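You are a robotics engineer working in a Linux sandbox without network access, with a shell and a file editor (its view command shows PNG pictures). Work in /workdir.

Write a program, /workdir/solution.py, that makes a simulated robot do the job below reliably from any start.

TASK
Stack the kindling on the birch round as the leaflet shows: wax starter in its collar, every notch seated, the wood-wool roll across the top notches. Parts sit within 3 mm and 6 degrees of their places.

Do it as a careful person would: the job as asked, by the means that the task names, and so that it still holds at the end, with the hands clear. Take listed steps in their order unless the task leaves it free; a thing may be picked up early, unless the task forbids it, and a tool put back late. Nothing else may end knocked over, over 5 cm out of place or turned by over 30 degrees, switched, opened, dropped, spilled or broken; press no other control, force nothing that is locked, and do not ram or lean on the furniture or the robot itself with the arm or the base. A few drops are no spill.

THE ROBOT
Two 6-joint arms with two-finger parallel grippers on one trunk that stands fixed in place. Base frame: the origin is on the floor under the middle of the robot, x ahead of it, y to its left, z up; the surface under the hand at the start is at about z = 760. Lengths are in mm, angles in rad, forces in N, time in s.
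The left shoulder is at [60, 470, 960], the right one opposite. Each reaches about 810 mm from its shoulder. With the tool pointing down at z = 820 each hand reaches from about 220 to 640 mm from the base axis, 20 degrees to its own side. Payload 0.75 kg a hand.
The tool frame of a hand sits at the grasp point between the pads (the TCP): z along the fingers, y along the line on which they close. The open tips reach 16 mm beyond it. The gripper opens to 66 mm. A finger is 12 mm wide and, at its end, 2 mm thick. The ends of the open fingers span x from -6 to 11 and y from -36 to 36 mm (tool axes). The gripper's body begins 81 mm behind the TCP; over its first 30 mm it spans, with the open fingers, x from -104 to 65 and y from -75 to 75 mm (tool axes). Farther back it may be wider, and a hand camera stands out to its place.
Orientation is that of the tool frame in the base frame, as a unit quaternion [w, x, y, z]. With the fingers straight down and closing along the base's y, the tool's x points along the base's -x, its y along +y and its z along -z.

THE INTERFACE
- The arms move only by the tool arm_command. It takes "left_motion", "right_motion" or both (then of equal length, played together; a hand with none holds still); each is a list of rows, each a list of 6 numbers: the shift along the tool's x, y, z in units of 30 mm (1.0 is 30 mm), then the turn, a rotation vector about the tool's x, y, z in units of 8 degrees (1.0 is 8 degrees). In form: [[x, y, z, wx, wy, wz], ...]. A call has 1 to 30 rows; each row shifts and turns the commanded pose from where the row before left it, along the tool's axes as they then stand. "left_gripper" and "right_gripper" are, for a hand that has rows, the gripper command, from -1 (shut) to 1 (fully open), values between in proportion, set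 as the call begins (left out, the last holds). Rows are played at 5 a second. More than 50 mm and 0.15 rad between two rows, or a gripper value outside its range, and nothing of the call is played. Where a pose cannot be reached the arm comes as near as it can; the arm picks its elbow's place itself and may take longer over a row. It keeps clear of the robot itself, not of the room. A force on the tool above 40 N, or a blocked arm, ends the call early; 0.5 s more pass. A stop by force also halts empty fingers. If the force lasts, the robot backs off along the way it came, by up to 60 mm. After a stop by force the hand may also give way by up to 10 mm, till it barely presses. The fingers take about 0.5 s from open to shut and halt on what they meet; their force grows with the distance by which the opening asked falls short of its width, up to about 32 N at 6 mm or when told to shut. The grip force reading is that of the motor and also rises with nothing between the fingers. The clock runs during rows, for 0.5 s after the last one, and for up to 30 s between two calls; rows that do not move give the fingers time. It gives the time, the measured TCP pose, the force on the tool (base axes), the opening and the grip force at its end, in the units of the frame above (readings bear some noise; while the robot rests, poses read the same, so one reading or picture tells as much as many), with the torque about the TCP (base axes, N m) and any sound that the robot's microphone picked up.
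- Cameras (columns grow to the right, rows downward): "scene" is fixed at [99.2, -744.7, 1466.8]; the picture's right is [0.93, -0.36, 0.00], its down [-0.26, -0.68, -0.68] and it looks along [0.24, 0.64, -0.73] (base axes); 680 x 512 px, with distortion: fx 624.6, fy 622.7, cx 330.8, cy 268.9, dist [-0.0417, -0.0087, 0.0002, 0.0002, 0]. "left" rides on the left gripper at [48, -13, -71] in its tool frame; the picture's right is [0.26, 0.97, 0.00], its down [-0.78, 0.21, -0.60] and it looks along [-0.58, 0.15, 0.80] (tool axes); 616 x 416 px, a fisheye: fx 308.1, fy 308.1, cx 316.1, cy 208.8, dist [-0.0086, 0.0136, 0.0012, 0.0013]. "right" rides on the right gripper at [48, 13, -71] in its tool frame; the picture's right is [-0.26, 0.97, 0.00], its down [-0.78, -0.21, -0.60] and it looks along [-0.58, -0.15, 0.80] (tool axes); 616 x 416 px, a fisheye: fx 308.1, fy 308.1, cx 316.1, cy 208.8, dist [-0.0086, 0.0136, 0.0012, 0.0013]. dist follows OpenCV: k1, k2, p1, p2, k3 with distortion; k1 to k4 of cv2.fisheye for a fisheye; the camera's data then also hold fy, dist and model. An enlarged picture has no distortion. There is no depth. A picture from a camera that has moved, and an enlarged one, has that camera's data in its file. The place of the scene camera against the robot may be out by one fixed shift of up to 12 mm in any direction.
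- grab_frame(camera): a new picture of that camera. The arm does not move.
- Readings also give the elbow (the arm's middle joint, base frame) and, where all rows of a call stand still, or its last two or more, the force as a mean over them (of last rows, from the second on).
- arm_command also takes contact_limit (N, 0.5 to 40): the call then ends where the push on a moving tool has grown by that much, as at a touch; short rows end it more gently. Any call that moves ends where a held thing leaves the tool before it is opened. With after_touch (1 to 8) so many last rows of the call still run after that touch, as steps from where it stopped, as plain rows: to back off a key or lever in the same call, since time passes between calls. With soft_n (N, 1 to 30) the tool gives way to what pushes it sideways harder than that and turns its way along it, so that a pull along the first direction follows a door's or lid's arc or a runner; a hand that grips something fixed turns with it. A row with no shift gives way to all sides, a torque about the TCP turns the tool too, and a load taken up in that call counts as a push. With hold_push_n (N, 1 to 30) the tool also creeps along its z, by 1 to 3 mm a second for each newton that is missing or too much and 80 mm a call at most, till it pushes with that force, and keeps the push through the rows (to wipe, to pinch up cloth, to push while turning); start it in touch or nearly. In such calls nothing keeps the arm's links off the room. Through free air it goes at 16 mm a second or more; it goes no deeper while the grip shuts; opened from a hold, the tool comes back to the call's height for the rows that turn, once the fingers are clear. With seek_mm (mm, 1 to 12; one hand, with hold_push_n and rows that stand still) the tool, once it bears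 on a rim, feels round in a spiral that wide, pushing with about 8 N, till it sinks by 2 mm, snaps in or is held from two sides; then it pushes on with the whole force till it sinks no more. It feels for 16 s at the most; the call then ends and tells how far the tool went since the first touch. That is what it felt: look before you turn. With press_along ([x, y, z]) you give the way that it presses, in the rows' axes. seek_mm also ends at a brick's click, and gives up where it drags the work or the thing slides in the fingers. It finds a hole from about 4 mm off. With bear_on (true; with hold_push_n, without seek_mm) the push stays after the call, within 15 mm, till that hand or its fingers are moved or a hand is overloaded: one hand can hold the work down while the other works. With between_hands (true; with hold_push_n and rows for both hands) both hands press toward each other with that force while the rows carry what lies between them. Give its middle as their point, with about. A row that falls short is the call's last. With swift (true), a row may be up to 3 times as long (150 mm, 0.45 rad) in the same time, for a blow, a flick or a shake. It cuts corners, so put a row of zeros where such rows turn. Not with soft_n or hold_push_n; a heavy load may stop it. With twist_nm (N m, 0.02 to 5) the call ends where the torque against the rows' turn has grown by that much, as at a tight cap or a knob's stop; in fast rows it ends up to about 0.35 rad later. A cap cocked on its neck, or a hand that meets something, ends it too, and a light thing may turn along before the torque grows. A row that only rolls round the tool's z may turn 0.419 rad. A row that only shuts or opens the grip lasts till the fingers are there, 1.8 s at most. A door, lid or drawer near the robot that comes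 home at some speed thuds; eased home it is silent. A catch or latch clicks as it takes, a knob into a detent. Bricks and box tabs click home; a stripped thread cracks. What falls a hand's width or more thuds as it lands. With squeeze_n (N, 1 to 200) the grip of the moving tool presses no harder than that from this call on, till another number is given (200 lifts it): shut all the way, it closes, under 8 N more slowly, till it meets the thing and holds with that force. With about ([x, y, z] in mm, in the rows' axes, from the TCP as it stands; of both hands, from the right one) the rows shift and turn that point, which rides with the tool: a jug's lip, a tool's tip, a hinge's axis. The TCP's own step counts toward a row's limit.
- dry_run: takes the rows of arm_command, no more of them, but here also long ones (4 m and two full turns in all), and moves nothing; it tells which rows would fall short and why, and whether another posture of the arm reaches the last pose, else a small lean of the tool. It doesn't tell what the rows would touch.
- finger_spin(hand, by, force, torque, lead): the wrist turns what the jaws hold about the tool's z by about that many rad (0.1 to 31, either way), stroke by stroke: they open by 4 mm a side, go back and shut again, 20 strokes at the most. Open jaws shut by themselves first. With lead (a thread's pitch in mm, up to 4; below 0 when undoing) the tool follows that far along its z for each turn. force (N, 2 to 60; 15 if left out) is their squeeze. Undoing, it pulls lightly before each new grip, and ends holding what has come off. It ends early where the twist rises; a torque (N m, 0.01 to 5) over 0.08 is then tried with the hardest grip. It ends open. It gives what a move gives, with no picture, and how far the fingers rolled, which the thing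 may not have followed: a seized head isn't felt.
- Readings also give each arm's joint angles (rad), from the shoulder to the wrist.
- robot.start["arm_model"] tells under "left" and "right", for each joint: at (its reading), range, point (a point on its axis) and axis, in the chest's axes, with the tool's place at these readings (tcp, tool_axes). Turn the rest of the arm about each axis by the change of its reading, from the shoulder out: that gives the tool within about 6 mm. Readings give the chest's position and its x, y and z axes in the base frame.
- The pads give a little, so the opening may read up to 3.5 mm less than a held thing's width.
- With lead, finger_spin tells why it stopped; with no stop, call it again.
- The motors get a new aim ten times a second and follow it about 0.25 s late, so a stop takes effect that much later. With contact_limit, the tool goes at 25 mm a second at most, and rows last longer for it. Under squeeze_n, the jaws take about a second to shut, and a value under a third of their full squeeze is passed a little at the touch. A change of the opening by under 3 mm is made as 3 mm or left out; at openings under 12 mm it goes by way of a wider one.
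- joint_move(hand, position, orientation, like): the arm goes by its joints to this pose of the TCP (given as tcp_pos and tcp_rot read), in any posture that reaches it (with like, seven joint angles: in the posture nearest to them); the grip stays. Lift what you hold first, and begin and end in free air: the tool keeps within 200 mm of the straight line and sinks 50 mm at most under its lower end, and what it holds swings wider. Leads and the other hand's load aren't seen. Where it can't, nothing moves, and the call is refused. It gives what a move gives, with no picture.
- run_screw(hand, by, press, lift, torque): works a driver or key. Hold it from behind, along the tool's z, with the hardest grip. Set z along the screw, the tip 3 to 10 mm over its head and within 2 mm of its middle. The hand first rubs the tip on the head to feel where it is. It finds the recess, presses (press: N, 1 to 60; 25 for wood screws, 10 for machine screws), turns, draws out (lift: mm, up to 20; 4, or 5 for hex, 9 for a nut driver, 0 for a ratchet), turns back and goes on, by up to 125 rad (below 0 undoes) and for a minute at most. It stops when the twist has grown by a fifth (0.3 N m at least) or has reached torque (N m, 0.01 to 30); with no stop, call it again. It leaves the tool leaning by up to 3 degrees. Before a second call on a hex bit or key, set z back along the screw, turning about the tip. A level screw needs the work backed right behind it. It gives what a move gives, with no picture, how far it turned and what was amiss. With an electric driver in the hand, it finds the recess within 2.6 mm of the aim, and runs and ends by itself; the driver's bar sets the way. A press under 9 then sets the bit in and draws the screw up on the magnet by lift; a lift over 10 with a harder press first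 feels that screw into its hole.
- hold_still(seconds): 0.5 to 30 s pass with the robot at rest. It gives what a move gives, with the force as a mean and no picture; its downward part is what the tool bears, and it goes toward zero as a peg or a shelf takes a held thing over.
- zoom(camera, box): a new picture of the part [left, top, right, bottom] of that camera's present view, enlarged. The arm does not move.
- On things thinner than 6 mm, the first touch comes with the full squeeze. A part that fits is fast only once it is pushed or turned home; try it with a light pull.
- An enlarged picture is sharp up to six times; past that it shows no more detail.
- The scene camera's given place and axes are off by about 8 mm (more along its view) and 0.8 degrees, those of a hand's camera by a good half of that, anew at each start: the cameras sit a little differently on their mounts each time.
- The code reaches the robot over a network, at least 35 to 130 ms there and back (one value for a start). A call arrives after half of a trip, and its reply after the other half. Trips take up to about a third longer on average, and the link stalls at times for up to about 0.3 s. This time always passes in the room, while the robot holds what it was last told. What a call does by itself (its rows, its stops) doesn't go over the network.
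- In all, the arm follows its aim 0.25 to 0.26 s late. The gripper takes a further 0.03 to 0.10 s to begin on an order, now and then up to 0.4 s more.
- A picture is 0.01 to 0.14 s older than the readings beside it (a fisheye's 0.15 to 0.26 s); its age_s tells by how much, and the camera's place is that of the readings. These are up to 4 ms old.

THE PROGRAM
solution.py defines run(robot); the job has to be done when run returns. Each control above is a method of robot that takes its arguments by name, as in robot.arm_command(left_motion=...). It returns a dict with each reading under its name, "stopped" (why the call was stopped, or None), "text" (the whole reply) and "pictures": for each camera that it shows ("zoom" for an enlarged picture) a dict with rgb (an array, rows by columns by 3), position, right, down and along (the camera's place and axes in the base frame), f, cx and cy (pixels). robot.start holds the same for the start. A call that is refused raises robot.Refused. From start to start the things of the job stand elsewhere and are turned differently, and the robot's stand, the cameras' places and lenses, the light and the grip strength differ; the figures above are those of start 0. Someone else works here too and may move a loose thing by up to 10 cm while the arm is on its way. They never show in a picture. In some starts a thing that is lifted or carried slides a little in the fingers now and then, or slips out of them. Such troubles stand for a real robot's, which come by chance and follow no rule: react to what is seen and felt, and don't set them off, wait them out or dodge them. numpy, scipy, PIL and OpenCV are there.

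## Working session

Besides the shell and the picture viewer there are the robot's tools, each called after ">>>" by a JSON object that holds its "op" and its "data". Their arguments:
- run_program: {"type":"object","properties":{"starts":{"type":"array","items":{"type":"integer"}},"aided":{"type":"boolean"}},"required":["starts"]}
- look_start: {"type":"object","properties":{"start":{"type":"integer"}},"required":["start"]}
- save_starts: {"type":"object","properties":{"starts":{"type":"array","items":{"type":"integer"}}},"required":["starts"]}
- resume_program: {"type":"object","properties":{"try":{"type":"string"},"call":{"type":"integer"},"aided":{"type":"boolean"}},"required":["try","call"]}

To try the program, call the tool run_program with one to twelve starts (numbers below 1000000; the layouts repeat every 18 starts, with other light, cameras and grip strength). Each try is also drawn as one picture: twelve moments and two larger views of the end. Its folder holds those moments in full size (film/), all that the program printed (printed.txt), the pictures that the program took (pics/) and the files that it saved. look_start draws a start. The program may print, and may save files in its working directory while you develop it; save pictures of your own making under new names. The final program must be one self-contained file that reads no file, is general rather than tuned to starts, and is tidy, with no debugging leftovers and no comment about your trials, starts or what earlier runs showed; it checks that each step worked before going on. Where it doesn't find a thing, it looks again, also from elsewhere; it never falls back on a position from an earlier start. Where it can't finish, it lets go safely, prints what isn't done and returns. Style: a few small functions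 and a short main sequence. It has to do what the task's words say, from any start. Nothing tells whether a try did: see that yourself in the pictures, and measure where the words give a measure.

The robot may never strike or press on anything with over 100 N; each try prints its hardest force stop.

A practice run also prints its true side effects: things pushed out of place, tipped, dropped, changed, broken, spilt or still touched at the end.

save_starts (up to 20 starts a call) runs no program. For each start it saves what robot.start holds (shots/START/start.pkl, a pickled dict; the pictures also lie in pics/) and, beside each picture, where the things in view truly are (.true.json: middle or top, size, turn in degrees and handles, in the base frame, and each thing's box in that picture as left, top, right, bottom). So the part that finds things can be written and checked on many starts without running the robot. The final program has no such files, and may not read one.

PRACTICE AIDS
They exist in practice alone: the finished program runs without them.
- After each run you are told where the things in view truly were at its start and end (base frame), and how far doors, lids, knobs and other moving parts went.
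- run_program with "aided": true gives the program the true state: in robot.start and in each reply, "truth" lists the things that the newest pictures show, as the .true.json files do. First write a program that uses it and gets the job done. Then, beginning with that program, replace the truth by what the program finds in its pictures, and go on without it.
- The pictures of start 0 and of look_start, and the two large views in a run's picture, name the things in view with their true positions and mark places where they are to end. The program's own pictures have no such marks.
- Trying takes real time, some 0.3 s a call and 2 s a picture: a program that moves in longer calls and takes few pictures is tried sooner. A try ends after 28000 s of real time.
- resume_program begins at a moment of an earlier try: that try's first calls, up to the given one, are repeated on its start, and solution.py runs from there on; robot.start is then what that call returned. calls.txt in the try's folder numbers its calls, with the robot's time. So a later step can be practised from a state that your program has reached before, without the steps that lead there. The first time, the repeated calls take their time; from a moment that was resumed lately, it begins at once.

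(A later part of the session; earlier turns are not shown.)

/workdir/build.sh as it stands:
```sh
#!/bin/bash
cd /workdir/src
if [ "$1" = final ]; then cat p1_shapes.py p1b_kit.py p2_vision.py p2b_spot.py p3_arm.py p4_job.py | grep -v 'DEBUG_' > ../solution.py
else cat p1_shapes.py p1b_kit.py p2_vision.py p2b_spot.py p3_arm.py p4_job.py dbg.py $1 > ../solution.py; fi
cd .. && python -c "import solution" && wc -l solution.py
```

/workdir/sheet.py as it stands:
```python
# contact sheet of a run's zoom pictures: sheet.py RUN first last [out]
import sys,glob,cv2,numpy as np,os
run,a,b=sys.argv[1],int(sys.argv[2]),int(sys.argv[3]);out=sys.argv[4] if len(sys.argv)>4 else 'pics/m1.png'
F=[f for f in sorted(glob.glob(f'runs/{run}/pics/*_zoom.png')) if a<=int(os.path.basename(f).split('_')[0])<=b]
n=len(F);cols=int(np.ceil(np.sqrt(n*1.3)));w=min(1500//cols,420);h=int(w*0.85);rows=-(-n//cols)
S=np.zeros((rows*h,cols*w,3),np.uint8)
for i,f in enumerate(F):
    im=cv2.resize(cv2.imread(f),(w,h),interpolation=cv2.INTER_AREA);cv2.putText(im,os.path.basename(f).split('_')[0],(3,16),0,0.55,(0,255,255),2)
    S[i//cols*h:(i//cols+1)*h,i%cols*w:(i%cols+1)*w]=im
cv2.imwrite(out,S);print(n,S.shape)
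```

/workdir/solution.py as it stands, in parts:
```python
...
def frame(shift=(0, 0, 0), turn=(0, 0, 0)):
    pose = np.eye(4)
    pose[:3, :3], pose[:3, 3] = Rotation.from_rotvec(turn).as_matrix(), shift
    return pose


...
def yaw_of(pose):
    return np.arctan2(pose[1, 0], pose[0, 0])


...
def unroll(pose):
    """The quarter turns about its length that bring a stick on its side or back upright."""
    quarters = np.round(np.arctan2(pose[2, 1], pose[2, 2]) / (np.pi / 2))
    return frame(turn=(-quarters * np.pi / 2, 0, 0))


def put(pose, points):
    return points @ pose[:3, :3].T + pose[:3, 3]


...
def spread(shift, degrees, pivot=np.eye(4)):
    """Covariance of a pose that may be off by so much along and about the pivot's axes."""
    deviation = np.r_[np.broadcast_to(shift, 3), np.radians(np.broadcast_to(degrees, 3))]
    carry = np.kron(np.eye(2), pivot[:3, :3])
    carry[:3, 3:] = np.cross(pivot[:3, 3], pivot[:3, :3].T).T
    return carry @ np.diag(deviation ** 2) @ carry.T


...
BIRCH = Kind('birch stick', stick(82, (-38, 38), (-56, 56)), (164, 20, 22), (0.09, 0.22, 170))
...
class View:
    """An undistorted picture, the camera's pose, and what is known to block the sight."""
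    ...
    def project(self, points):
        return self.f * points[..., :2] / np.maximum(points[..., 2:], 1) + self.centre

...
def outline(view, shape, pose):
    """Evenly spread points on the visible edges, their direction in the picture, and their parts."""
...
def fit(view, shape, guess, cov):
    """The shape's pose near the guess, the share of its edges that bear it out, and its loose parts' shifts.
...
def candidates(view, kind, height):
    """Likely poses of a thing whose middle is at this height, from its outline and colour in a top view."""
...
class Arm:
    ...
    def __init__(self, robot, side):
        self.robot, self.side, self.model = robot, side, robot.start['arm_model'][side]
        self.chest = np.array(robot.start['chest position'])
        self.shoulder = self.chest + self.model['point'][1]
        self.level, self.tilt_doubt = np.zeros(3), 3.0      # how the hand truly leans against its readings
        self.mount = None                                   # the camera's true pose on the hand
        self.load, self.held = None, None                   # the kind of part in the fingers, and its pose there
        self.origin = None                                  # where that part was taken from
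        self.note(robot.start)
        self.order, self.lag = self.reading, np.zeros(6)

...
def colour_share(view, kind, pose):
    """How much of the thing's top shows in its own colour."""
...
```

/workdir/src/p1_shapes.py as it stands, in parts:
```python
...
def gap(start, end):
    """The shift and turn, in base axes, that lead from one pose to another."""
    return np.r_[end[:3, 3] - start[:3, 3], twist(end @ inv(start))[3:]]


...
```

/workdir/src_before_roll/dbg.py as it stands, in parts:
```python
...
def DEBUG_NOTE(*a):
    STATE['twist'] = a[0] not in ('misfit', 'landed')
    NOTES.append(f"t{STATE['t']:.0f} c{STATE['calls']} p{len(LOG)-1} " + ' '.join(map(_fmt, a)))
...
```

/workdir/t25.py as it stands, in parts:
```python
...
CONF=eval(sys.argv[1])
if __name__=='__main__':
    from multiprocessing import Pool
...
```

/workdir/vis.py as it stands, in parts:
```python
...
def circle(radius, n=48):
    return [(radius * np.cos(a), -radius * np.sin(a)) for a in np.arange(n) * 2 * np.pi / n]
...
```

>>> {"op": "run_program", "data": {"starts": [106,107,108,109,110,111]}}

```text
start 106: the program ran to its end; ended at 530 s after 324 calls; force stops 0; side effects: none; picture: runs/028_start106/film.png
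truly, at the start (base frame, mm): birch round middle [407.0, 232.0, 784.0], turned -92.0 degrees; notched oak stick middle [386.0, 618.0, 776.0], turned 177.0 degrees; notched oak stick middle [377.0, -115.0, 776.0], turned 177.0 degrees; notched birch stick middle [374.0, -168.0, 776.0], turned 177.0 degrees; notched birch stick middle [382.0, 512.0, 776.0], turned 177.0 degrees; notched cherry stick middle [384.0, 565.0, 776.0], turned 177.0 degrees; notched cherry stick middle [384.0, -10.0, 776.0], turned 177.0 degrees; notched pine stick middle [381.0, -63.0, 776.0], turned 177.0 degrees; notched pine stick middle [379.0, 459.0, 776.0], turned 177.0 degrees; wax starter middle [347.0, 405.0, 777.0], turned 87.0 degrees; wood-wool roll middle [387.0, 45.0, 779.0], turned 87.0 degrees; black kindling tray middle [381.0, -61.0, 765.0], turned -93.0 degrees; teaspoon middle [590.0, -140.0, 767.0], turned 170.0 degrees; right table drawer middle [410.0, -100.0, 650.0], slid to 0.0 (shut 0.0, open 330.0); green kindling tray middle [381.0, 510.0, 765.0], turned -93.0 degrees; mug middle [600.0, -260.0, 807.0], turned -120.0 degrees
truly, at the end (base frame, mm): birch round middle [407.0, 232.0, 784.0], turned -92.0 degrees; notched oak stick middle [409.0, 288.0, 811.0], turned 178.0 degrees; notched oak stick middle [405.0, 176.0, 811.0], turned -2.0 degrees; notched birch stick middle [455.0, 230.0, 825.0], turned -92.0 degrees; notched birch stick middle [361.0, 233.0, 825.0], turned 88.0 degrees; notched cherry stick middle [406.0, 194.0, 839.0], turned 178.0 degrees; notched cherry stick middle [408.0, 269.0, 839.0], turned -2.0 degrees; notched pine stick middle [436.0, 230.0, 853.0], turned -92.0 degrees; notched pine stick middle [378.0, 233.0, 853.0], turned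 88.0 degrees; wax starter middle [407.0, 233.0, 802.0], turned 66.0 degrees; wood-wool roll middle [408.0, 232.0, 873.0], turned 89.0 degrees; orange t-shirt middle [366.0, -376.0, 803.0], its own corners (two of the hem, then the upper outer ends) [[409.0, -295.0, 768.0], [435.0, -463.0, 778.0], [382.0, -441.0, 767.0], [365.0, -341.0, 767.0]], the middle of its top edge [308.0, -464.0, 773.0], 19% lying open; flat t-shirt basket middle [380.0, -365.0, 775.0], turned 90.0 degrees; green kindling tray middle [381.0, 510.0, 765.0], turned -93.0 degrees; mug middle [600.0, -420.0, 807.0], turned -70.0 degrees; remote power key middle [550.0, 572.0, 784.0], slid to -0.0 (shut 0.0, open 2.0)
truly, parts that move: right table drawer slides from 0 (shut) to 330 (open) mm: 0 at the start, 0 to 0 on the way, 0 at the end; remote power key slides from 0 (shut) to 2 (open) mm: -0 at the start, -0 to -0 on the way, -0 at the end; remote louder key slides from 0 (shut) to 2 (open) mm: -0 at the start, -0 to -0 on the way, -0 at the end; left table drawer slides from 0 (shut) to 330 (open) mm: 0 at the start, 0 to 0 on the way, 0 at the end; remote channel key slides from 0 (shut) to 2 (open) mm: -0 at the start, -0 to -0 on the way, -0 at the end

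start 107: the program ran to its end; ended at 554 s after 328 calls; force stops 0; side effects: none; picture: runs/028_start107/film.png
truly, at the start (base frame, mm): birch round middle [447.0, 127.0, 784.0], turned -83.0 degrees; notched oak stick middle [420.0, 518.0, 776.0], turned -180.0 degrees; notched oak stick middle [420.0, -215.0, 776.0], turned -180.0 degrees; notched birch stick middle [420.0, -268.0, 776.0], turned -180.0 degrees; notched birch stick middle [420.0, 412.0, 776.0], turned -180.0 degrees; notched cherry stick middle [420.0, 465.0, 776.0], turned -180.0 degrees; notched cherry stick middle [420.0, -109.0, 776.0], turned 180.0 degrees; notched pine stick middle [420.0, -162.0, 776.0], turned -180.0 degrees; notched pine stick middle [420.0, 359.0, 776.0], turned -180.0 degrees; wax starter middle [390.0, 303.0, 777.0], turned 90.0 degrees; wood-wool roll middle [420.0, -54.0, 779.0], turned 90.0 degrees; black kindling tray middle [420.0, -160.0, 765.0], turned -90.0 degrees; right table drawer middle [460.0, -200.0, 650.0], slid to 0.0 (shut 0.0, open 330.0); teaspoon middle [640.0, -240.0, 767.0], turned 170.0 degrees; green kindling tray middle [420.0, 410.0, 765.0], turned -90.0 degrees; orange t-shirt middle [416.0, -476.0, 803.0], its own corners (two of the hem, then the upper outer ends) [[459.0, -395.0, 768.0], [485.0, -563.0, 778.0], [432.0, -541.0, 767.0], [415.0, -441.0, 767.0]], the middle of its top edge [358.0, -564.0, 773.0], 19% lying open
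truly, at the end (base frame, mm): birch round middle [447.0, 127.0, 784.0], turned -83.0 degrees; notched oak stick middle [440.0, 182.0, 811.0], turned -172.0 degrees; notched oak stick middle [455.0, 71.0, 811.0], turned 7.0 degrees; notched birch stick middle [495.0, 133.0, 825.0], turned -83.0 degrees; notched birch stick middle [401.0, 121.0, 825.0], turned 97.0 degrees; notched cherry stick middle [443.0, 165.0, 839.0], turned -173.0 degrees; notched cherry stick middle [452.0, 89.0, 839.0], turned 7.0 degrees; notched pine stick middle [476.0, 130.0, 853.0], turned -83.0 degrees; notched pine stick middle [419.0, 123.0, 853.0], turned 97.0 degrees; wax starter middle [447.0, 128.0, 802.0], turned 77.0 degrees; wood-wool roll middle [447.0, 126.0, 873.0], turned -83.0 degrees; orange t-shirt middle [416.0, -476.0, 803.0], its own corners (two of the hem, then the upper outer ends) [[459.0, -395.0, 768.0], [485.0, -563.0, 778.0], [432.0, -541.0, 767.0], [415.0, -441.0, 767.0]], the middle of its top edge [358.0, -564.0, 773.0], 19% lying open; green kindling tray middle [420.0, 410.0, 765.0], turned -90.0 degrees; flat t-shirt basket middle [430.0, -465.0, 775.0], turned 90.0 degrees; black kindling tray middle [420.0, -160.0, 765.0], turned -90.0 degrees; left table drawer middle [460.0, 500.0, 650.0], slid to 0.0 (shut 0.0, open 330.0)
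truly, parts that move: right table drawer slides from 0 (shut) to 330 (open) mm: 0 at the start, 0 to 0 on the way, 0 at the end; left table drawer slides from 0 (shut) to 330 (open) mm: 0 at the start, 0 to 0 on the way, 0 at the end; remote power key slides from 0 (shut) to 2 (open) mm: -0 at the start, -0 to -0 on the way, -0 at the end; remote quieter key slides from 0 (shut) to 2 (open) mm: -0 at the start, -0 to -0 on the way, -0 at the end; remote louder key slides from 0 (shut) to 2 (open) mm: -0 at the start, -0 to -0 on the way, -0 at the end; remote channel key slides from 0 (shut) to 2 (open) mm: -0 at the start, -0 to -0 on the way, -0 at the end

start 108: the program ran to its end; ended at 546 s after 334 calls; force stops 0; side effects: none; picture: runs/028_start108/film.png
truly, at the start (base frame, mm): birch round middle [388.0, -73.0, 784.0], turned -94.0 degrees; notched oak stick middle [373.0, 317.0, 776.0], turned 177.0 degrees; notched oak stick middle [370.0, -415.0, 776.0], turned -180.0 degrees; notched birch stick middle [370.0, -468.0, 776.0], turned -180.0 degrees; notched birch stick middle [368.0, 211.0, 776.0], turned 177.0 degrees; notched cherry stick middle [371.0, 264.0, 776.0], turned 177.0 degrees; notched cherry stick middle [370.0, -309.0, 776.0], turned 180.0 degrees; notched pine stick middle [370.0, -362.0, 776.0], turned -180.0 degrees; notched pine stick middle [366.0, 158.0, 776.0], turned 177.0 degrees; wax starter middle [333.0, 103.0, 777.0], turned 87.0 degrees; wood-wool roll middle [370.0, -254.0, 779.0], turned 90.0 degrees; green kindling tray middle [368.0, 209.0, 765.0], turned -93.0 degrees; black kindling tray middle [370.0, -360.0, 765.0], turned -90.0 degrees; kindling leaflet middle [648.0, -92.0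, 893.0], turned -85.0 degrees; remote power key middle [550.0, 272.0, 784.0], slid to -0.0 (shut 0.0, open 2.0); teaspoon middle [590.0, -440.0, 767.0], turned 170.0 degrees
truly, at the end (base frame, mm): birch round middle [388.0, -73.0, 784.0], turned -94.0 degrees; notched oak stick middle [385.0, -129.0, 811.0], turned -3.0 degrees; notched oak stick middle [393.0, -17.0, 811.0], turned 177.0 degrees; notched birch stick middle [436.0, -76.0, 825.0], turned -94.0 degrees; notched birch stick middle [342.0, -70.0, 825.0], turned 86.0 degrees; notched cherry stick middle [387.0, -111.0, 839.0], turned -3.0 degrees; notched cherry stick middle [392.0, -35.0, 839.0], turned 177.0 degrees; notched pine stick middle [360.0, -72.0, 853.0], turned -94.0 degrees; notched pine stick middle [418.0, -74.0, 853.0], turned 86.0 degrees; wax starter middle [389.0, -72.0, 802.0], turned 73.0 degrees; wood-wool roll middle [388.0, -73.0, 873.0], turned 86.0 degrees; green shorts middle [393.0, 528.0, 792.0], its own corners (two of the hem, then the upper outer ends) [[400.0, 572.0, 768.0], [394.0, 469.0, 767.0], [382.0, 479.0, 793.0], [348.0, 480.0, 767.0]], the middle of its top edge [403.0, 440.0, 803.0], 27% lying open; black kindling tray middle [370.0, -360.0, 765.0], turned -90.0 degrees; flat shorts basket middle [380.0, 515.0, 775.0], turned 90.0 degrees; green kindling tray middle [368.0, 209.0, 765.0], turned -93.0 degrees; orange t-shirt middle [366.0, -676.0, 803.0], its own corners (two of the hem, then the upper outer ends) [[409.0, -595.0, 768.0], [435.0, -763.0, 778.0], [382.0, -741.0, 767.0], [365.0, -641.0, 767.0]], the middle of its top edge [308.0, -764.0, 773.0], 19% lying open
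truly, parts that move: remote power key slides from 0 (shut) to 2 (open) mm: -0 at the start, -0 to -0 on the way, -0 at the end; remote louder key slides from 0 (shut) to 2 (open) mm: -0 at the start, -0 to -0 on the way, -0 at the end; remote channel key slides from 0 (shut) to 2 (open) mm: -0 at the start, -0 to -0 on the way, -0 at the end; right table drawer slides from 0 (shut) to 330 (open) mm: 0 at the start, 0 to 0 on the way, 0 at the end; remote quieter key slides from 0 (shut) to 2 (open) mm: -0 at the start, -0 to -0 on the way, -0 at the end
Trying again, as the birch stick is no longer where it was.

start 109: the program ran to its end; ended at 762 s after 319 calls; force stops 0; side effects: kindling birch0 is still touched; picture: runs/028_start109/film.png
truly, at the start (base frame, mm): birch round middle [416.0, 121.0, 784.0], turned -91.0 degrees; notched oak stick middle [368.0, 518.0, 776.0], turned 179.0 degrees; notched oak stick middle [370.0, -215.0, 776.0], turned -180.0 degrees; notched birch stick middle [370.0, -268.0, 776.0], turned -180.0 degrees; notched birch stick middle [366.0, 412.0, 776.0], turned 179.0 degrees; notched cherry stick middle [367.0, 465.0, 776.0], turned 179.0 degrees; notched cherry stick middle [370.0, -109.0, 776.0], turned 180.0 degrees; notched pine stick middle [370.0, -162.0, 776.0], turned -180.0 degrees; notched pine stick middle [364.0, 359.0, 776.0], turned 179.0 degrees; wax starter middle [333.0, 304.0, 777.0], turned 89.0 degrees; wood-wool roll middle [370.0, -54.0, 779.0], turned 90.0 degrees; black kindling tray middle [370.0, -160.0, 765.0], turned -90.0 degrees; green kindling tray middle [366.0, 410.0, 765.0], turned -91.0 degrees; kindling leaflet middle [656.0, 128.0, 893.0], turned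 -88.0 degrees; teaspoon middle [590.0, -240.0, 767.0], turned 170.0 degrees; right table drawer middle [410.0, -200.0, 650.0], slid to 0.0 (shut 0.0, open 330.0)
truly, at the end (base frame, mm): birch round middle [416.0, 121.0, 784.0], turned -91.0 degrees; notched oak stick middle [417.0, 178.0, 811.0], turned 179.0 degrees; notched oak stick middle [415.0, 65.0, 811.0], turned -1.0 degrees; notched birch stick middle [117.0, 2.0, 844.0], turned -90.0 degrees; notched birch stick middle [463.0, 122.0, 825.0], turned 89.0 degrees; notched cherry stick middle [367.0, 465.0, 776.0], turned 179.0 degrees; notched cherry stick middle [370.0, -109.0, 776.0], turned -180.0 degrees; notched pine stick middle [370.0, -162.0, 776.0], turned -180.0 degrees; notched pine stick middle [364.0, 359.0, 776.0], turned 179.0 degrees; wax starter middle [416.0, 122.0, 802.0], turned 74.0 degrees; wood-wool roll middle [370.0, -54.0, 779.0], turned 90.0 degrees; green kindling tray middle [366.0, 410.0, 765.0], turned -91.0 degrees; orange t-shirt middle [366.0, -476.0, 803.0], its own corners (two of the hem, then the upper outer ends) [[409.0, -395.0, 768.0], [435.0, -563.0, 778.0], [382.0, -541.0, 767.0], [365.0, -441.0, 767.0]], the middle of its top edge [308.0, -564.0, 773.0], 19% lying open; flat t-shirt basket middle [380.0, -465.0, 775.0], turned 90.0 degrees; remote power key middle [550.0, 472.0, 784.0], slid to -0.0 (shut 0.0, open 2.0); black kindling tray middle [370.0, -160.0, 765.0], turned -90.0 degrees
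truly, parts that move: right table drawer slides from 0 (shut) to 330 (open) mm: 0 at the start, 0 to 0 on the way, 0 at the end; remote power key slides from 0 (shut) to 2 (open) mm: -0 at the start, -0 to -0 on the way, -0 at the end; remote louder key slides from 0 (shut) to 2 (open) mm: -0 at the start, -0 to -0 on the way, -0 at the end; remote channel key slides from 0 (shut) to 2 (open) mm: -0 at the start, -0 to -0 on the way, -0 at the end; left table drawer slides from 0 (shut) to 330 (open) mm: 0 at the start, 0 to 0 on the way, 0 at the end
Trying again, as the birch stick is no longer where it was.
Trying again, as the birch stick is no longer where it was.
Not finished, as no birch stick is to be found. Still to place: birch stick, cherry stick, cherry stick, pine stick, pine stick, wood-wool roll.

start 110: the program ran to its end; ended at 494 s after 305 calls; force stops 0; side effects: none; picture: runs/028_start110/film.png
truly, at the start (base frame, mm): birch round middle [411.0, 117.0, 784.0], turned -87.0 degrees; notched oak stick middle [368.0, 513.0, 776.0], turned 176.0 degrees; notched oak stick middle [364.0, -218.0, 776.0], turned -178.0 degrees; notched birch stick middle [365.0, -271.0, 776.0], turned -178.0 degrees; notched birch stick middle [360.0, 407.0, 776.0], turned 176.0 degrees; notched cherry stick middle [364.0, 460.0, 776.0], turned 176.0 degrees; notched cherry stick middle [361.0, -112.0, 776.0], turned -178.0 degrees; notched pine stick middle [362.0, -165.0, 776.0], turned -178.0 degrees; notched pine stick middle [356.0, 354.0, 776.0], turned 176.0 degrees; wax starter middle [322.0, 301.0, 777.0], turned 86.0 degrees; wood-wool roll middle [359.0, -57.0, 779.0], turned 92.0 degrees; black kindling tray middle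 [362.0, -163.0, 765.0], turned -88.0 degrees; teaspoon middle [590.0, -240.0, 767.0], turned 170.0 degrees; right table drawer middle [410.0, -200.0, 650.0], slid to 0.0 (shut 0.0, open 330.0); green kindling tray middle [360.0, 405.0, 765.0], turned -94.0 degrees; kindling leaflet middle [662.0, 120.0, 893.0], turned -91.0 degrees
truly, at the end (base frame, mm): birch round middle [411.0, 117.0, 784.0], turned -87.0 degrees; notched oak stick middle [409.0, 172.0, 811.0], turned -177.0 degrees; notched oak stick middle [414.0, 61.0, 811.0], turned 3.0 degrees; notched birch stick middle [459.0, 119.0, 825.0], turned -87.0 degrees; notched birch stick middle [365.0, 114.0, 825.0], turned 93.0 degrees; notched cherry stick middle [410.0, 155.0, 839.0], turned -177.0 degrees; notched cherry stick middle [414.0, 78.0, 839.0], turned 3.0 degrees; notched pine stick middle [440.0, 118.0, 853.0], turned -87.0 degrees; notched pine stick middle [382.0, 115.0, 853.0], turned 93.0 degrees; wax starter middle [411.0, 117.0, 802.0], turned 74.0 degrees; wood-wool roll middle [411.0, 116.0, 873.0], turned 93.0 degrees; orange t-shirt middle [366.0, -476.0, 803.0], its own corners (two of the hem, then the upper outer ends) [[409.0, -395.0, 768.0], [435.0, -563.0, 778.0], [382.0, -541.0, 767.0], [365.0, -441.0, 767.0]], the middle of its top edge [308.0, -564.0, 773.0], 19% lying open; green kindling tray middle [360.0, 405.0, 765.0], turned -94.0 degrees; flat t-shirt basket middle [380.0, -465.0, 775.0], turned 90.0 degrees; remote power key middle [550.0, 472.0, 784.0], slid to -0.0 (shut 0.0, open 2.0); remote louder key middle [584.0, 470.0, 784.0], slid to -0.0 (shut 0.0, open 2.0)
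truly, parts that move: right table drawer slides from 0 (shut) to 330 (open) mm: 0 at the start, 0 to 0 on the way, 0 at the end; remote power key slides from 0 (shut) to 2 (open) mm: -0 at the start, -0 to -0 on the way, -0 at the end; remote louder key slides from 0 (shut) to 2 (open) mm: -0 at the start, -0 to -0 on the way, -0 at the end; remote channel key slides from 0 (shut) to 2 (open) mm: -0 at the start, -0 to -0 on the way, -0 at the end; left table drawer slides from 0 (shut) to 330 (open) mm: 0 at the start, 0 to 0 on the way, 0 at the end

start 111: the program ran to its end; ended at 588 s after 356 calls; force stops 0; side effects: none; picture: runs/028_start111/film.png
truly, at the start (base frame, mm): birch round middle [476.0, 118.0, 784.0], turned -93.0 degrees; notched oak stick middle [470.0, 518.0, 776.0], turned -180.0 degrees; notched oak stick middle [468.0, -213.0, 776.0], turned -180.0 degrees; notched birch stick middle [468.0, -266.0, 776.0], turned -180.0 degrees; notched birch stick middle [470.0, 412.0, 776.0], turned -180.0 degrees; notched cherry stick middle [470.0, 465.0, 776.0], turned -180.0 degrees; notched cherry stick middle [468.0, -107.0, 776.0], turned -180.0 degrees; notched pine stick middle [468.0, -160.0, 776.0], turned -180.0 degrees; notched pine stick middle [470.0, 359.0, 776.0], turned -180.0 degrees; wax starter middle [440.0, 303.0, 777.0], turned 90.0 degrees; wood-wool roll middle [468.0, -52.0, 779.0], turned 90.0 degrees; black kindling tray middle [468.0, -158.0, 765.0], turned -90.0 degrees; green kindling tray middle [470.0, 410.0, 765.0], turned -90.0 degrees; remote power key middle [650.0, 472.0, 784.0], slid to -0.0 (shut 0.0, open 2.0); kindling leaflet middle [725.0, 133.0, 893.0], turned -90.0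 degrees; remote louder key middle [684.0, 470.0, 784.0], slid to -0.0 (shut 0.0, open 2.0)
truly, at the end (base frame, mm): birch round middle [477.0, 117.0, 784.0], turned -93.0 degrees; notched oak stick middle [473.0, 61.0, 811.0], turned 177.0 degrees; notched oak stick middle [480.0, 173.0, 811.0], turned -3.0 degrees; notched birch stick middle [524.0, 114.0, 825.0], turned -93.0 degrees; notched birch stick middle [430.0, 119.0, 825.0], turned 87.0 degrees; notched cherry stick middle [479.0, 155.0, 839.0], turned 176.0 degrees; notched cherry stick middle [475.0, 78.0, 839.0], turned -4.0 degrees; notched pine stick middle [506.0, 115.0, 853.0], turned -94.0 degrees; notched pine stick middle [449.0, 118.0, 853.0], turned 86.0 degrees; wax starter middle [477.0, 118.0, 802.0], turned 75.0 degrees; wood-wool roll middle [477.0, 116.0, 873.0], turned -94.0 degrees; orange t-shirt middle [466.0, -476.0, 803.0], its own corners (two of the hem, then the upper outer ends) [[509.0, -395.0, 768.0], [536.0, -562.0, 778.0], [483.0, -540.0, 767.0], [466.0, -441.0, 767.0]], the middle of its top edge [408.0, -563.0, 773.0], 19% lying open; green kindling tray middle [470.0, 410.0, 765.0], turned -90.0 degrees; flat t-shirt basket middle [480.0, -465.0, 775.0], turned 90.0 degrees; black kindling tray middle [468.0, -158.0, 765.0], turned -90.0 degrees; left table drawer middle [510.0, 500.0, 650.0], slid to 0.0 (shut 0.0, open 330.0)
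truly, parts that move: remote power key slides from 0 (shut) to 2 (open) mm: -0 at the start, -0 to -0 on the way, -0 at the end; remote louder key slides from 0 (shut) to 2 (open) mm: -0 at the start, -0 to -0 on the way, -0 at the end; left table drawer slides from 0 (shut) to 330 (open) mm: 0 at the start, 0 to 0 on the way, 0 at the end; right table drawer slides from 0 (shut) to 330 (open) mm: 0 at the start, 0 to 0 on the way, 0 at the end; remote channel key slides from 0 (shut) to 2 (open) mm: -0 at the start, -0 to -0 on the way, -0 at the end
Trying again, as the fingers have not closed on the cherry stick.
```

```bash
cd /workdir && ls runs/028_start109/pics | grep png | tr '\n' ' '; awk '{printf "%s", ($4=="zoom"?"Z":".")} END {print ""}' runs/028_start109/calls.txt; python sheet.py 028_start109 150 270 pics/m1.png
```

```text
000_left.png 000_right.png 000_scene.png 005_zoom.png 008_zoom.png 010_zoom.png 014_zoom.png 017_zoom.png 019_zoom.png 023_zoom.png 026_zoom.png 029_zoom.png 037_zoom.png 040_zoom.png 051_zoom.png 054_zoom.png 058_zoom.png 062_zoom.png 069_zoom.png 079_zoom.png 083_zoom.png 090_zoom.png 094_zoom.png 100_zoom.png 103_zoom.png 105_zoom.png 109_zoom.png 111_zoom.png 114_zoom.png 118_zoom.png 121_zoom.png 125_zoom.png 128_zoom.png 135_zoom.png 138_zoom.png 141_zoom.png 144_zoom.png 149_zoom.png 152_zoom.png 159_zoom.png 168_zoom.png 171_zoom.png 174_zoom.png 181_zoom.png 184_zoom.png 189_zoom.png 192_zoom.png 195_zoom.png 200_zoom.png 202_zoom.png 206_zoom.png 208_zoom.png 210_zoom.png 213_zoom.png 216_zoom.png 218_zoom.png 220_zoom.png 224_zoom.png 227_zoom.png 230_zoom.png 232_zoom.png 236_zoom.png 238_zoom.png 240_zoom.png 243_zoom.png 245_zoom.png 248_zoom.png 250_zoom.png 253_zoom.png 256_zoom.png 258_zoom.png 260_zoom.png 262_zoom.png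 265_zoom.png 267_zoom.png 270_zoom.png 273_zoom.png 276_zoom.png 280_zoom.png 283_zoom.png 286_zoom.png 289_zoom.png 293_zoom.png 296_zoom.png 300_zoom.png 303_zoom.png 306_zoom.png 309_zoom.png 311_zoom.png 313_zoom.png 315_zoom.png 318_zoom.png 320_zoom.png 323_zoom.png 326_zoom.png 330_zoom.png 333_zoom.png 335_zoom.png 337_zoom.png 339_zoom.png 341_zoom.png 344_zoom.png 347_zoom.png 349_zoom.png 351_zoom.png 354_zoom.png 356_zoom.png 358_zoom.png 360_zoom.png 363_zoom.png 365_zoom.png ...Z.Z.Z..Z.Z.Z..Z.Z..Z.....Z..Z.......Z..Z..Z..Z.....Z.......Z..Z.....Z..Z....Z..Z.Z..Z.Z..Z..Z..Z..Z..Z.....Z..Z.Z..Z...Z..Z.....Z.......Z.Z..Z.....Z..Z...Z..Z..Z...Z.Z..Z.Z.Z..Z.Z.Z.Z..Z..Z.Z.Z..Z.Z.Z..Z.Z.Z.Z..Z.Z.Z.Z.Z..Z.Z.Z..Z..Z..Z..Z..Z..Z..Z..Z..Z..Z..Z..Z.Z.Z.Z.Z.Z..Z..Z..Z..Z.Z.Z.Z.Z.Z..Z.Z.Z..Z.Z.Z.Z.Z.Z.
38 (790, 1496, 3)
```

View /workdir/pics/m1.png

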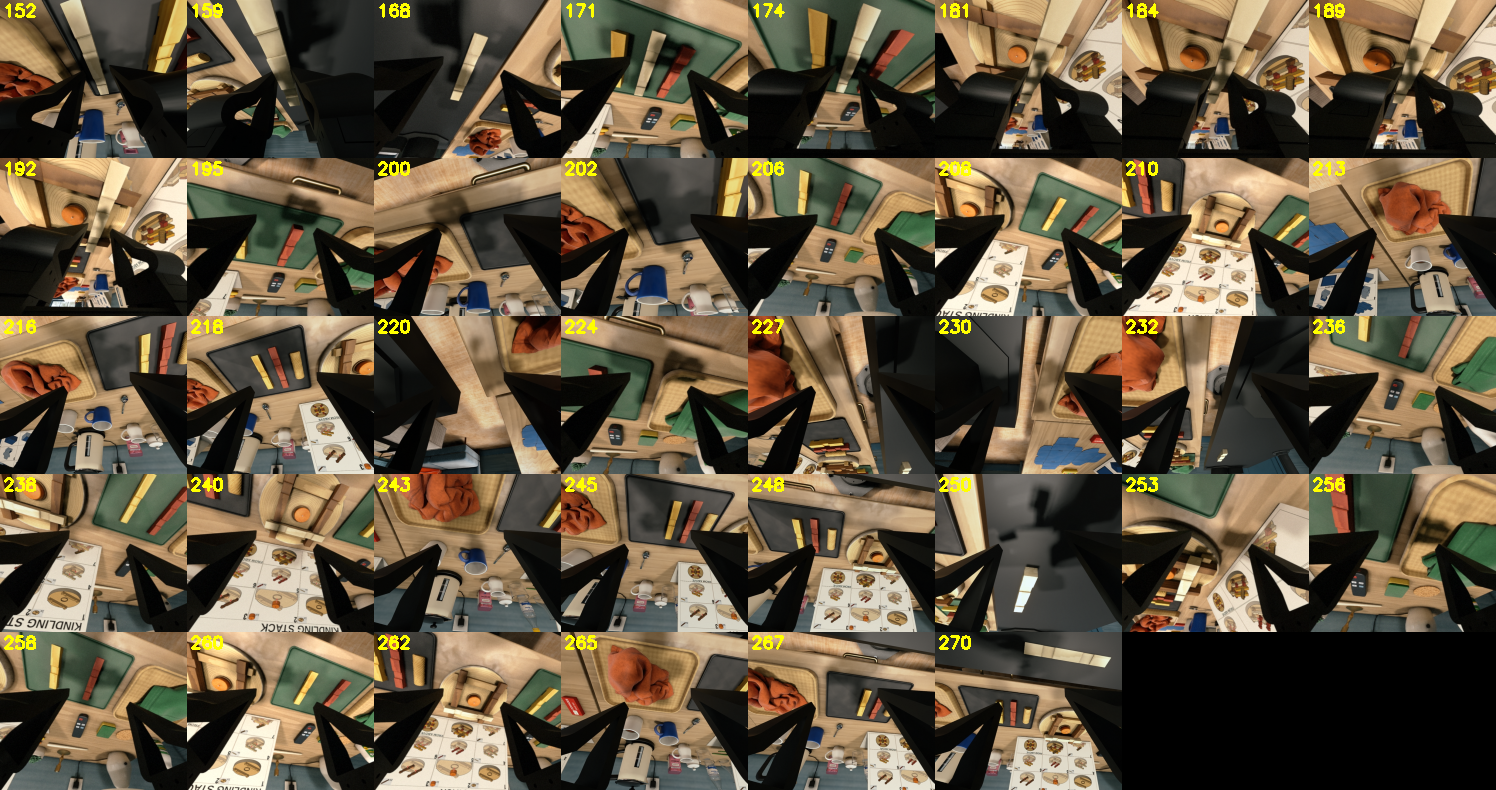

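```bash
cd /workdir && cat > t109.py <<'E'
import json,cv2,numpy as np,solution as S
from solution import *
np.set_printoptions(precision=2,suppress=True,linewidth=200)
def load(run,n):
    p=json.load(open(f'runs/{run}/pics/{n:03d}_zoom.json'));p['rgb']=cv2.imread(f'runs/{run}/pics/{n:03d}_zoom.png')[...,::-1]
    cam=frame(p['position'],Rotation.from_matrix(np.array([p[k] for k in('right','down','along')]).T).as_rotvec())
    return p,cam
if __name__=='__main__':
    p,cam=load('028_start109',168);print({k:v for k,v in p.items() if k!='rgb'})
    v=View(p,cam)
    class A: tilt_doubt=1.2
    G=list(candidates(v,BIRCH,844))
    for s,g in G:
        print('cand %.2f'%s,g[:3,3],np.degrees(yaw_of(g)))
    g=G[0][1]
    for td in (1.2,3,8):
        sight=np.r_[0.04*(inv(g)@v.camera)[:3,3],0,0,0]
        cov=spread((5,2.5,2),(td,td,2.5),unroll(g))
        pose,share,_=fit(v,BIRCH.shape,g,cov+np.outer(sight,sight));print(td,share,colour_share(v,BIRCH,pose),pose[:3,3],np.degrees(np.arccos(pose[2,2])))
    im=p['rgb'][...,::-1].copy()
    for u in v.project(put(inv(cam)@pose,outline(v,BIRCH.shape,inv(cam)@pose)[0])): cv2.circle(im,tuple(np.int32(u)),1,(0,0,255),-1)
    cv2.imwrite('pics/m1.png',im)
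E
python t109.py
```

```text
{'position': [105.8, 89.8, 996.0], 'right': [0.9668, 0.2517, 0.0441], 'down': [0.1835, -0.8042, 0.5652], 'along': [0.1777, -0.5384, -0.8238], 'f': 305.9, 'cx': 325.1, 'cy': 309.6, 'age_s': 0.24}
cand 1.08 [118.46   3.5  844.  ] 84.0
cand 0.75 [124.46  65.5  844.  ] 84.0
cand 0.74 [110.46 -94.5  844.  ] 84.0
cand 0.74 [ 174.46 -116.5   844.  ] 87.0
cand 0.72 [262.46  21.5  844.  ] -15.000000000000002
1.2 0.713416209857094 0.64600825 [119.87   3.42 843.  ] 1.1255898897133099
3 0.917098445595855 0.6453083 [120.17   0.78 840.97] 2.781603557167762
8 0.7743689815708328 0.6459422 [120.15   1.78 842.12] 3.104843421460689
```

View /workdir/pics/m1.png

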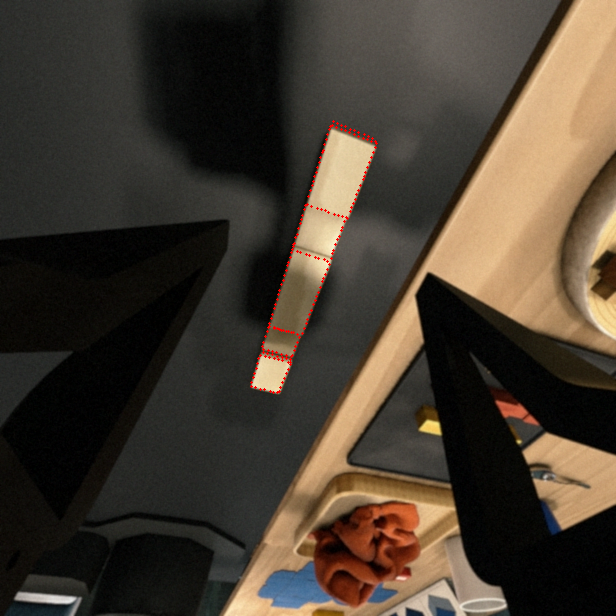

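```bash
cd /workdir && cat >> src/dbg.py <<'E'
_track = track
def track(arm, view, shape, pose, shift, degrees):
    found = _track(arm, view, shape, pose, shift, degrees)
    DEBUG_NOTE('track', found[1], gap(pose, found[0]))
    return found
E
sed -n 36,62p src/p4_job.py; ./build.sh; cat story.py | head -30; cat show.py
```

```text
    seen = put(inv(view.camera) @ pose @ unroll(pose), np.c_[points, np.full(len(points), 0.4 * kind.size[2])])
    pixels = view.project(seen)
    shows = (pixels > 0).all(1) & (pixels < view.size).all(1) & ~blocked(seen, view.hidden.at(inv(view.camera)).solids)
    return np.mean(shows * likeness(view.sample(pixels[:, None])[:, 0], kind))


def recognise(arm, view, kind, shape, guesses):
    """The pose of a thing of this kind in the picture, or None. It may lie askew, or a stick rolled over."""
    best, found = 0.8, None
    rolls = np.pi / 2 * np.arange(4 if kind in STICKS else 1)
    for askew, (_, guess), roll in itertools.product((0, 1), guesses, rolls):
        guess = guess @ frame(turn=(roll, 0, 0))
        sight = np.r_[(0.04 + 0.06 * askew) * (inv(guess) @ view.camera)[:3, 3], 0, 0, 0]
        cov = spread((5, 2.5, 2), (arm.tilt_doubt + 7 * askew, arm.tilt_doubt + 5 * askew, 2.5 + askew), unroll(guess))
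        pose, share, _ = fit(view, shape, guess, cov + np.outer(sight, sight))
        colour = colour_share(view, kind, pose)
        DEBUG_NOTE('recognise', kind.name, askew, share, colour, pose)
        rating = share + 0.3 * min(colour, 0.5) - 0.05 * (askew + (roll > 0))
        if colour > 0.1 and rating > best:
            best, found = rating, pose
        if best > 0.98:
            break
    return found


def track(arm, view, shape, pose, shift, degrees):
    """Fit a thing anew, after a move that is uncertain by so much."""
1019 solution.py
import sys,glob,pickle,re,numpy as np
NM={'wax':'wax','oak':'oak','birch':'birch stick','cherry':'cherry','pine':'pine','wood-wool':'roll'}
for d in sorted(sum([glob.glob(f'runs/{a}*') for a in sys.argv[1:]],[])):
    L=pickle.load(open(d+'/log.pkl','rb'));N=open(d+'/notes.txt').read().split('\n');print('==',d[5:])
    for i,n in enumerate(N):
        if ' STEP ' in n: kind=n.split()[4]
        if 'MISHAP' in n or 'MOVE stopped' in n:
            p=int(n.split()[2][1:])+1;e=L[min(p,len(L)-1)];T=[t for t in e['truth'] if NM[kind] in t['name'] and t.get('centre')];t=min(T,key=lambda t:np.hypot(*(np.array(t['centre'][:2])-e['read'][:2,3]))) if T else None
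            near=t and [(u['name'].replace('notched ','')[:5],round(u['centre'][0]-t['centre'][0]),round(u['centre'][1]-t['centre'][1]),u['tilt']) for u in e['truth'] if u is not t and any(k in u['name'] for k in NM.values()) and u.get('centre') and abs(u['centre'][1]-t['centre'][1])<42 and abs(u['centre'][0]-t['centre'][0])<100 and abs(u['centre'][2]-t['centre'][2])<20]
            msg=re.sub(r'stopped in row (\d+).*limit at (\d+).*',r'FORCE row \1 \2N',' '.join(n.split()[4:])).replace('the ','').replace(' stick','')
            if 'MISHAP' in n and 'FORCE' in msg: continue
            print(n.split()[0],f'p{p-1}',kind,'|',msg[:44],'|',*((np.array(t['centre']).astype(int),t['yaw'],'tilt',t['tilt'],*near) if t and 'FORCE' not in msg else ()))
import sys,pickle,cv2,numpy as np
from mont import mont
def pics(run,idx,fits=True):
    L=pickle.load(open(f'runs/{run}/log.pkl','rb'));out=[]
    for i in idx:
        e=L[i];im=cv2.imdecode(e['pic']['rgb'],1)
        for f in e.get('fits',[]) if fits else []:
            for p,h in zip(f['px'],f['hit']): cv2.circle(im,tuple(int(x) for x in p*16),16,(0,90,255) if h else (255,0,255),-1,cv2.LINE_AA,4)
        cv2.putText(im,f'{run} p{i%len(L)} {e["side"]} z{e["read"][2,3]:.0f}',(5,608),0,.6,(0,255,255),2);out.append(im)
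    return out
if __name__=='__main__':
    a=sys.argv[1:];fits='-n' not in a;a=[x for x in a if x!='-n']
    mont(sum([pics(r,eval(i),fits) for r,i in zip(a[::2],a[1::2])],[]),'pics/m1.png',3)
```

>>> {"op": "run_program", "data": {"starts": [109], "aided": true}}

```text
start 109: the program ran to its end; ended at 551 s after 323 calls; force stops 0; side effects: none; picture: runs/029_start109/film.png
truly, at the start (base frame, mm): birch round middle [416.0, 121.0, 784.0], turned -91.0 degrees; notched oak stick middle [368.0, 518.0, 776.0], turned 179.0 degrees; notched oak stick middle [370.0, -215.0, 776.0], turned -180.0 degrees; notched birch stick middle [370.0, -268.0, 776.0], turned -180.0 degrees; notched birch stick middle [366.0, 412.0, 776.0], turned 179.0 degrees; notched cherry stick middle [367.0, 465.0, 776.0], turned 179.0 degrees; notched cherry stick middle [370.0, -109.0, 776.0], turned 180.0 degrees; notched pine stick middle [370.0, -162.0, 776.0], turned -180.0 degrees; notched pine stick middle [364.0, 359.0, 776.0], turned 179.0 degrees; wax starter middle [333.0, 304.0, 777.0], turned 89.0 degrees; wood-wool roll middle [370.0, -54.0, 779.0], turned 90.0 degrees; black kindling tray middle [370.0, -160.0, 765.0], turned -90.0 degrees; green kindling tray middle [366.0, 410.0, 765.0], turned -91.0 degrees; kindling leaflet middle [656.0, 128.0, 893.0], turned -88.0 degrees; teaspoon middle [590.0, -240.0, 767.0], turned 170.0 degrees; right table drawer middle [410.0, -200.0, 650.0], slid to 0.0 (shut 0.0, open 330.0)
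truly, at the end (base frame, mm): birch round middle [416.0, 121.0, 784.0], turned -91.0 degrees; notched oak stick middle [417.0, 176.0, 811.0], turned 179.0 degrees; notched oak stick middle [415.0, 64.0, 811.0], turned -1.0 degrees; notched birch stick middle [463.0, 120.0, 825.0], turned -90.0 degrees; notched birch stick middle [370.0, 121.0, 825.0], turned 89.0 degrees; notched cherry stick middle [416.0, 159.0, 839.0], turned 179.0 degrees; notched cherry stick middle [416.0, 83.0, 839.0], turned -1.0 degrees; notched pine stick middle [445.0, 120.0, 853.0], turned -90.0 degrees; notched pine stick middle [386.0, 122.0, 853.0], turned 90.0 degrees; wax starter middle [415.0, 122.0, 802.0], turned 75.0 degrees; wood-wool roll middle [416.0, 121.0, 873.0], turned 89.0 degrees; orange t-shirt middle [366.0, -476.0, 803.0], its own corners (two of the hem, then the upper outer ends) [[409.0, -395.0, 768.0], [435.0, -563.0, 778.0], [382.0, -541.0, 767.0], [365.0, -441.0, 767.0]], the middle of its top edge [308.0, -564.0, 773.0], 19% lying open; green kindling tray middle [366.0, 410.0, 765.0], turned -91.0 degrees; flat t-shirt basket middle [380.0, -465.0, 775.0], turned 90.0 degrees; remote power key middle [550.0, 472.0, 784.0], slid to -0.0 (shut 0.0, open 2.0); remote louder key middle [584.0, 470.0, 784.0], slid to -0.0 (shut 0.0, open 2.0)
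truly, parts that move: right table drawer slides from 0 (shut) to 330 (open) mm: 0 at the start, 0 to 0 on the way, 0 at the end; remote power key slides from 0 (shut) to 2 (open) mm: -0 at the start, -0 to -0 on the way, -0 at the end; remote louder key slides from 0 (shut) to 2 (open) mm: -0 at the start, -0 to -0 on the way, -0 at the end; remote channel key slides from 0 (shut) to 2 (open) mm: -0 at the start, -0 to -0 on the way, -0 at the end; left table drawer slides from 0 (shut) to 330 (open) mm: 0 at the start, 0 to 0 on the way, 0 at the end
real 655 s steps 10 mishaps 0
```

```bash
cd /workdir; cp final_v2.py solution.py; grep -n "recognise\|STEP" runs/029_start109/notes.txt | cut -c1-130 | head -70; python sheet.py 028_start109 270 370 pics/m1.png
```

```text
3:t34 c15 p5 STEP wax starter
4:t43 c18 p6 recognise birch round 0 0.76 0.89 [422 123 790 yaw -4 tilt 2.9]
5:t43 c18 p6 recognise birch round 0 0.18 0.81 [375 157 775 yaw -28 tilt 9.2]
6:t43 c18 p6 recognise birch round 0 0.34 0.63 [428 187 789 yaw -6 tilt 4.8]
7:t43 c18 p6 recognise birch round 0 0.17 0.52 [534 146 807 yaw -18 tilt 5.1]
8:t43 c18 p6 recognise birch round 0 0.28 0.50 [356 88 787 yaw 15 tilt 4.8]
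9:t43 c18 p6 recognise birch round 0 0.76 0.89 [422 123 790 yaw -4 tilt 2.9]
10:t43 c18 p6 recognise birch round 1 0.76 0.89 [422 123 790 yaw -4 tilt 3.0]
11:t43 c18 p6 recognise birch round 1 0.18 0.82 [374 155 773 yaw -28 tilt 16.2]
12:t43 c18 p6 recognise birch round 1 0.30 0.50 [433 184 807 yaw -3 tilt 36.5]
13:t43 c18 p6 recognise birch round 1 0.28 0.57 [509 134 844 yaw -12 tilt 8.0]
14:t43 c18 p6 recognise birch round 1 0.22 0.54 [354 104 842 yaw 15 tilt 15.5]
15:t43 c18 p6 recognise birch round 1 0.76 0.89 [422 123 790 yaw -4 tilt 2.9]
16:t49 c20 p7 recognise wax starter 0 0.97 0.46 [332 304 776 yaw 0 tilt 0.1]
33:t72 c37 p12 STEP oak stick
34:t79 c40 p13 recognise oak stick 0 0.97 0.48 [370 -219 775 yaw 0 tilt 1.0]
39:t110 c57 p16 recognise oak stick 0 0.95 0.55 [117 -2 845 yaw 86 tilt 1.3]
57:t134 c74 p21 STEP oak stick
58:t141 c77 p22 recognise oak stick 0 0.94 0.55 [363 516 773 yaw -6 tilt 2.8]
88:t176 c102 p29 STEP birch stick
89:t185 c106 p30 recognise birch stick 0 0.93 0.72 [370 -271 776 yaw 0 tilt 0.6]
94:t216 c123 p33 recognise birch stick 0 0.86 0.64 [117 3 850 yaw 86 tilt 1.4]
113:t241 c141 p38 STEP birch stick
114:t247 c144 p39 recognise birch stick 0 0.78 0.78 [361 410 777 yaw -6 tilt 0.8]
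115:t247 c144 p39 recognise birch stick 0 0.52 0.76 [367 409 768 yaw -6 tilt 90.0]
116:t247 c144 p39 recognise birch stick 0 0.58 0.81 [364 410 782 yaw -6 tilt 178.1]
117:t247 c144 p39 recognise birch stick 0 0.48 0.83 [365 409 767 yaw -6 tilt 89.8]
118:t247 c144 p39 recognise birch stick 0 0.54 0.74 [417 404 776 yaw -6 tilt 1.0]
119:t247 c144 p39 recognise birch stick 0 0.41 0.81 [433 402 762 yaw -6 tilt 90.1]
120:t247 c144 p39 recognise birch stick 0 0.66 0.77 [402 406 779 yaw -6 tilt 179.9]
121:t247 c144 p39 recognise birch stick 0 0.51 0.77 [423 404 766 yaw -6 tilt 89.9]
122:t247 c144 p39 recognise birch stick 0 0.30 0.58 [331 413 779 yaw -6 tilt 0.4]
123:t247 c144 p39 recognise birch stick 0 0.14 0.63 [329 413 771 yaw -6 tilt 89.9]
124:t247 c144 p39 recognise birch stick 0 0.57 0.63 [325 414 779 yaw -6 tilt 179.5]
125:t247 c144 p39 recognise birch stick 0 0.13 0.63 [330 413 766 yaw -6 tilt 89.9]
126:t247 c144 p39 recognise birch stick 0 0.36 0.55 [250 450 770 yaw 84 tilt 0.9]
127:t247 c144 p39 recognise birch stick 0 0.16 0.57 [254 451 775 yaw 84 tilt 91.4]
128:t247 c144 p39 recognise birch stick 0 0.44 0.62 [252 467 763 yaw 84 tilt 179.1]
129:t247 c144 p39 recognise birch stick 0 0.19 0.58 [254 453 774 yaw 84 tilt 89.1]
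130:t247 c144 p39 recognise birch stick 0 0.21 0.53 [256 506 770 yaw 84 tilt 0.4]
131:t247 c144 p39 recognise birch stick 0 0.18 0.58 [259 505 765 yaw 84 tilt 89.7]
132:t247 c144 p39 recognise birch stick 0 0.44 0.47 [256 493 783 yaw 84 tilt 179.7]
133:t247 c144 p39 recognise birch stick 0 0.09 0.56 [259 505 771 yaw 84 tilt 90.1]
134:t247 c144 p39 recognise birch stick 0 0.58 0.06 [374 429 777 yaw -6 tilt 0.2]
135:t247 c144 p39 recognise birch stick 0 0.56 0.02 [346 433 796 yaw -6 tilt 89.7]
136:t247 c144 p39 recognise birch stick 0 0.53 0.05 [374 429 779 yaw -6 tilt 179.8]
137:t247 c144 p39 recognise birch stick 0 0.57 0.01 [376 431 769 yaw -6 tilt 89.2]
138:t247 c144 p39 recognise birch stick 1 0.82 0.78 [361 410 778 yaw -6 tilt 2.1]
139:t247 c144 p39 recognise birch stick 1 0.20 0.82 [365 409 765 yaw -6 tilt 87.5]
140:t247 c144 p39 recognise birch stick 1 0.54 0.77 [361 410 777 yaw -6 tilt 178.4]
141:t247 c144 p39 recognise birch stick 1 0.51 0.80 [364 410 776 yaw -6 tilt 92.8]
142:t247 c144 p39 recognise birch stick 1 0.56 0.80 [417 404 779 yaw -8 tilt 21.8]
143:t247 c144 p39 recognise birch stick 1 0.37 0.80 [430 402 760 yaw -6 tilt 86.5]
144:t247 c144 p39 recognise birch stick 1 0.54 0.79 [410 405 772 yaw -6 tilt 171.5]
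145:t247 c144 p39 recognise birch stick 1 0.63 0.81 [421 404 761 yaw -6 tilt 87.7]
146:t247 c144 p39 recognise birch stick 1 0.38 0.62 [330 413 778 yaw -6 tilt 3.8]
147:t247 c144 p39 recognise birch stick 1 0.31 0.62 [326 413 764 yaw -6 tilt 85.5]
148:t247 c144 p39 recognise birch stick 1 0.61 0.63 [326 413 777 yaw -6 tilt 177.8]
149:t247 c144 p39 recognise birch stick 1 0.14 0.63 [330 413 766 yaw -6 tilt 88.7]
150:t247 c144 p39 recognise birch stick 1 0.32 0.54 [250 451 769 yaw 84 tilt 4.1]
151:t247 c144 p39 recognise birch stick 1 0.11 0.63 [254 456 752 yaw 84 tilt 92.7]
152:t247 c144 p39 recognise birch stick 1 0.37 0.61 [251 468 759 yaw 84 tilt 175.3]
153:t247 c144 p39 recognise birch stick 1 0.11 0.60 [254 456 765 yaw 84 tilt 88.2]
154:t247 c144 p39 recognise birch stick 1 0.15 0.58 [255 506 761 yaw 84 tilt 3.3]
155:t247 c144 p39 recognise birch stick 1 0.15 0.59 [259 506 766 yaw 84 tilt 91.6]
156:t247 c144 p39 recognise birch stick 1 0.39 0.47 [255 491 786 yaw 84 tilt 176.7]
157:t247 c144 p39 recognise birch stick 1 0.12 0.59 [258 505 764 yaw 85 tilt 90.6]
158:t247 c144 p39 recognise birch stick 1 0.70 0.79 [361 411 779 yaw -6 tilt 8.3]
159:t247 c144 p39 recognise birch stick 1 0.70 0.02 [344 432 803 yaw -6 tilt 93.1]
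160:t247 c144 p39 recognise birch stick 1 0.62 0.06 [347 430 812 yaw -6 tilt 171.0]
36 (1086, 1498, 3)
```

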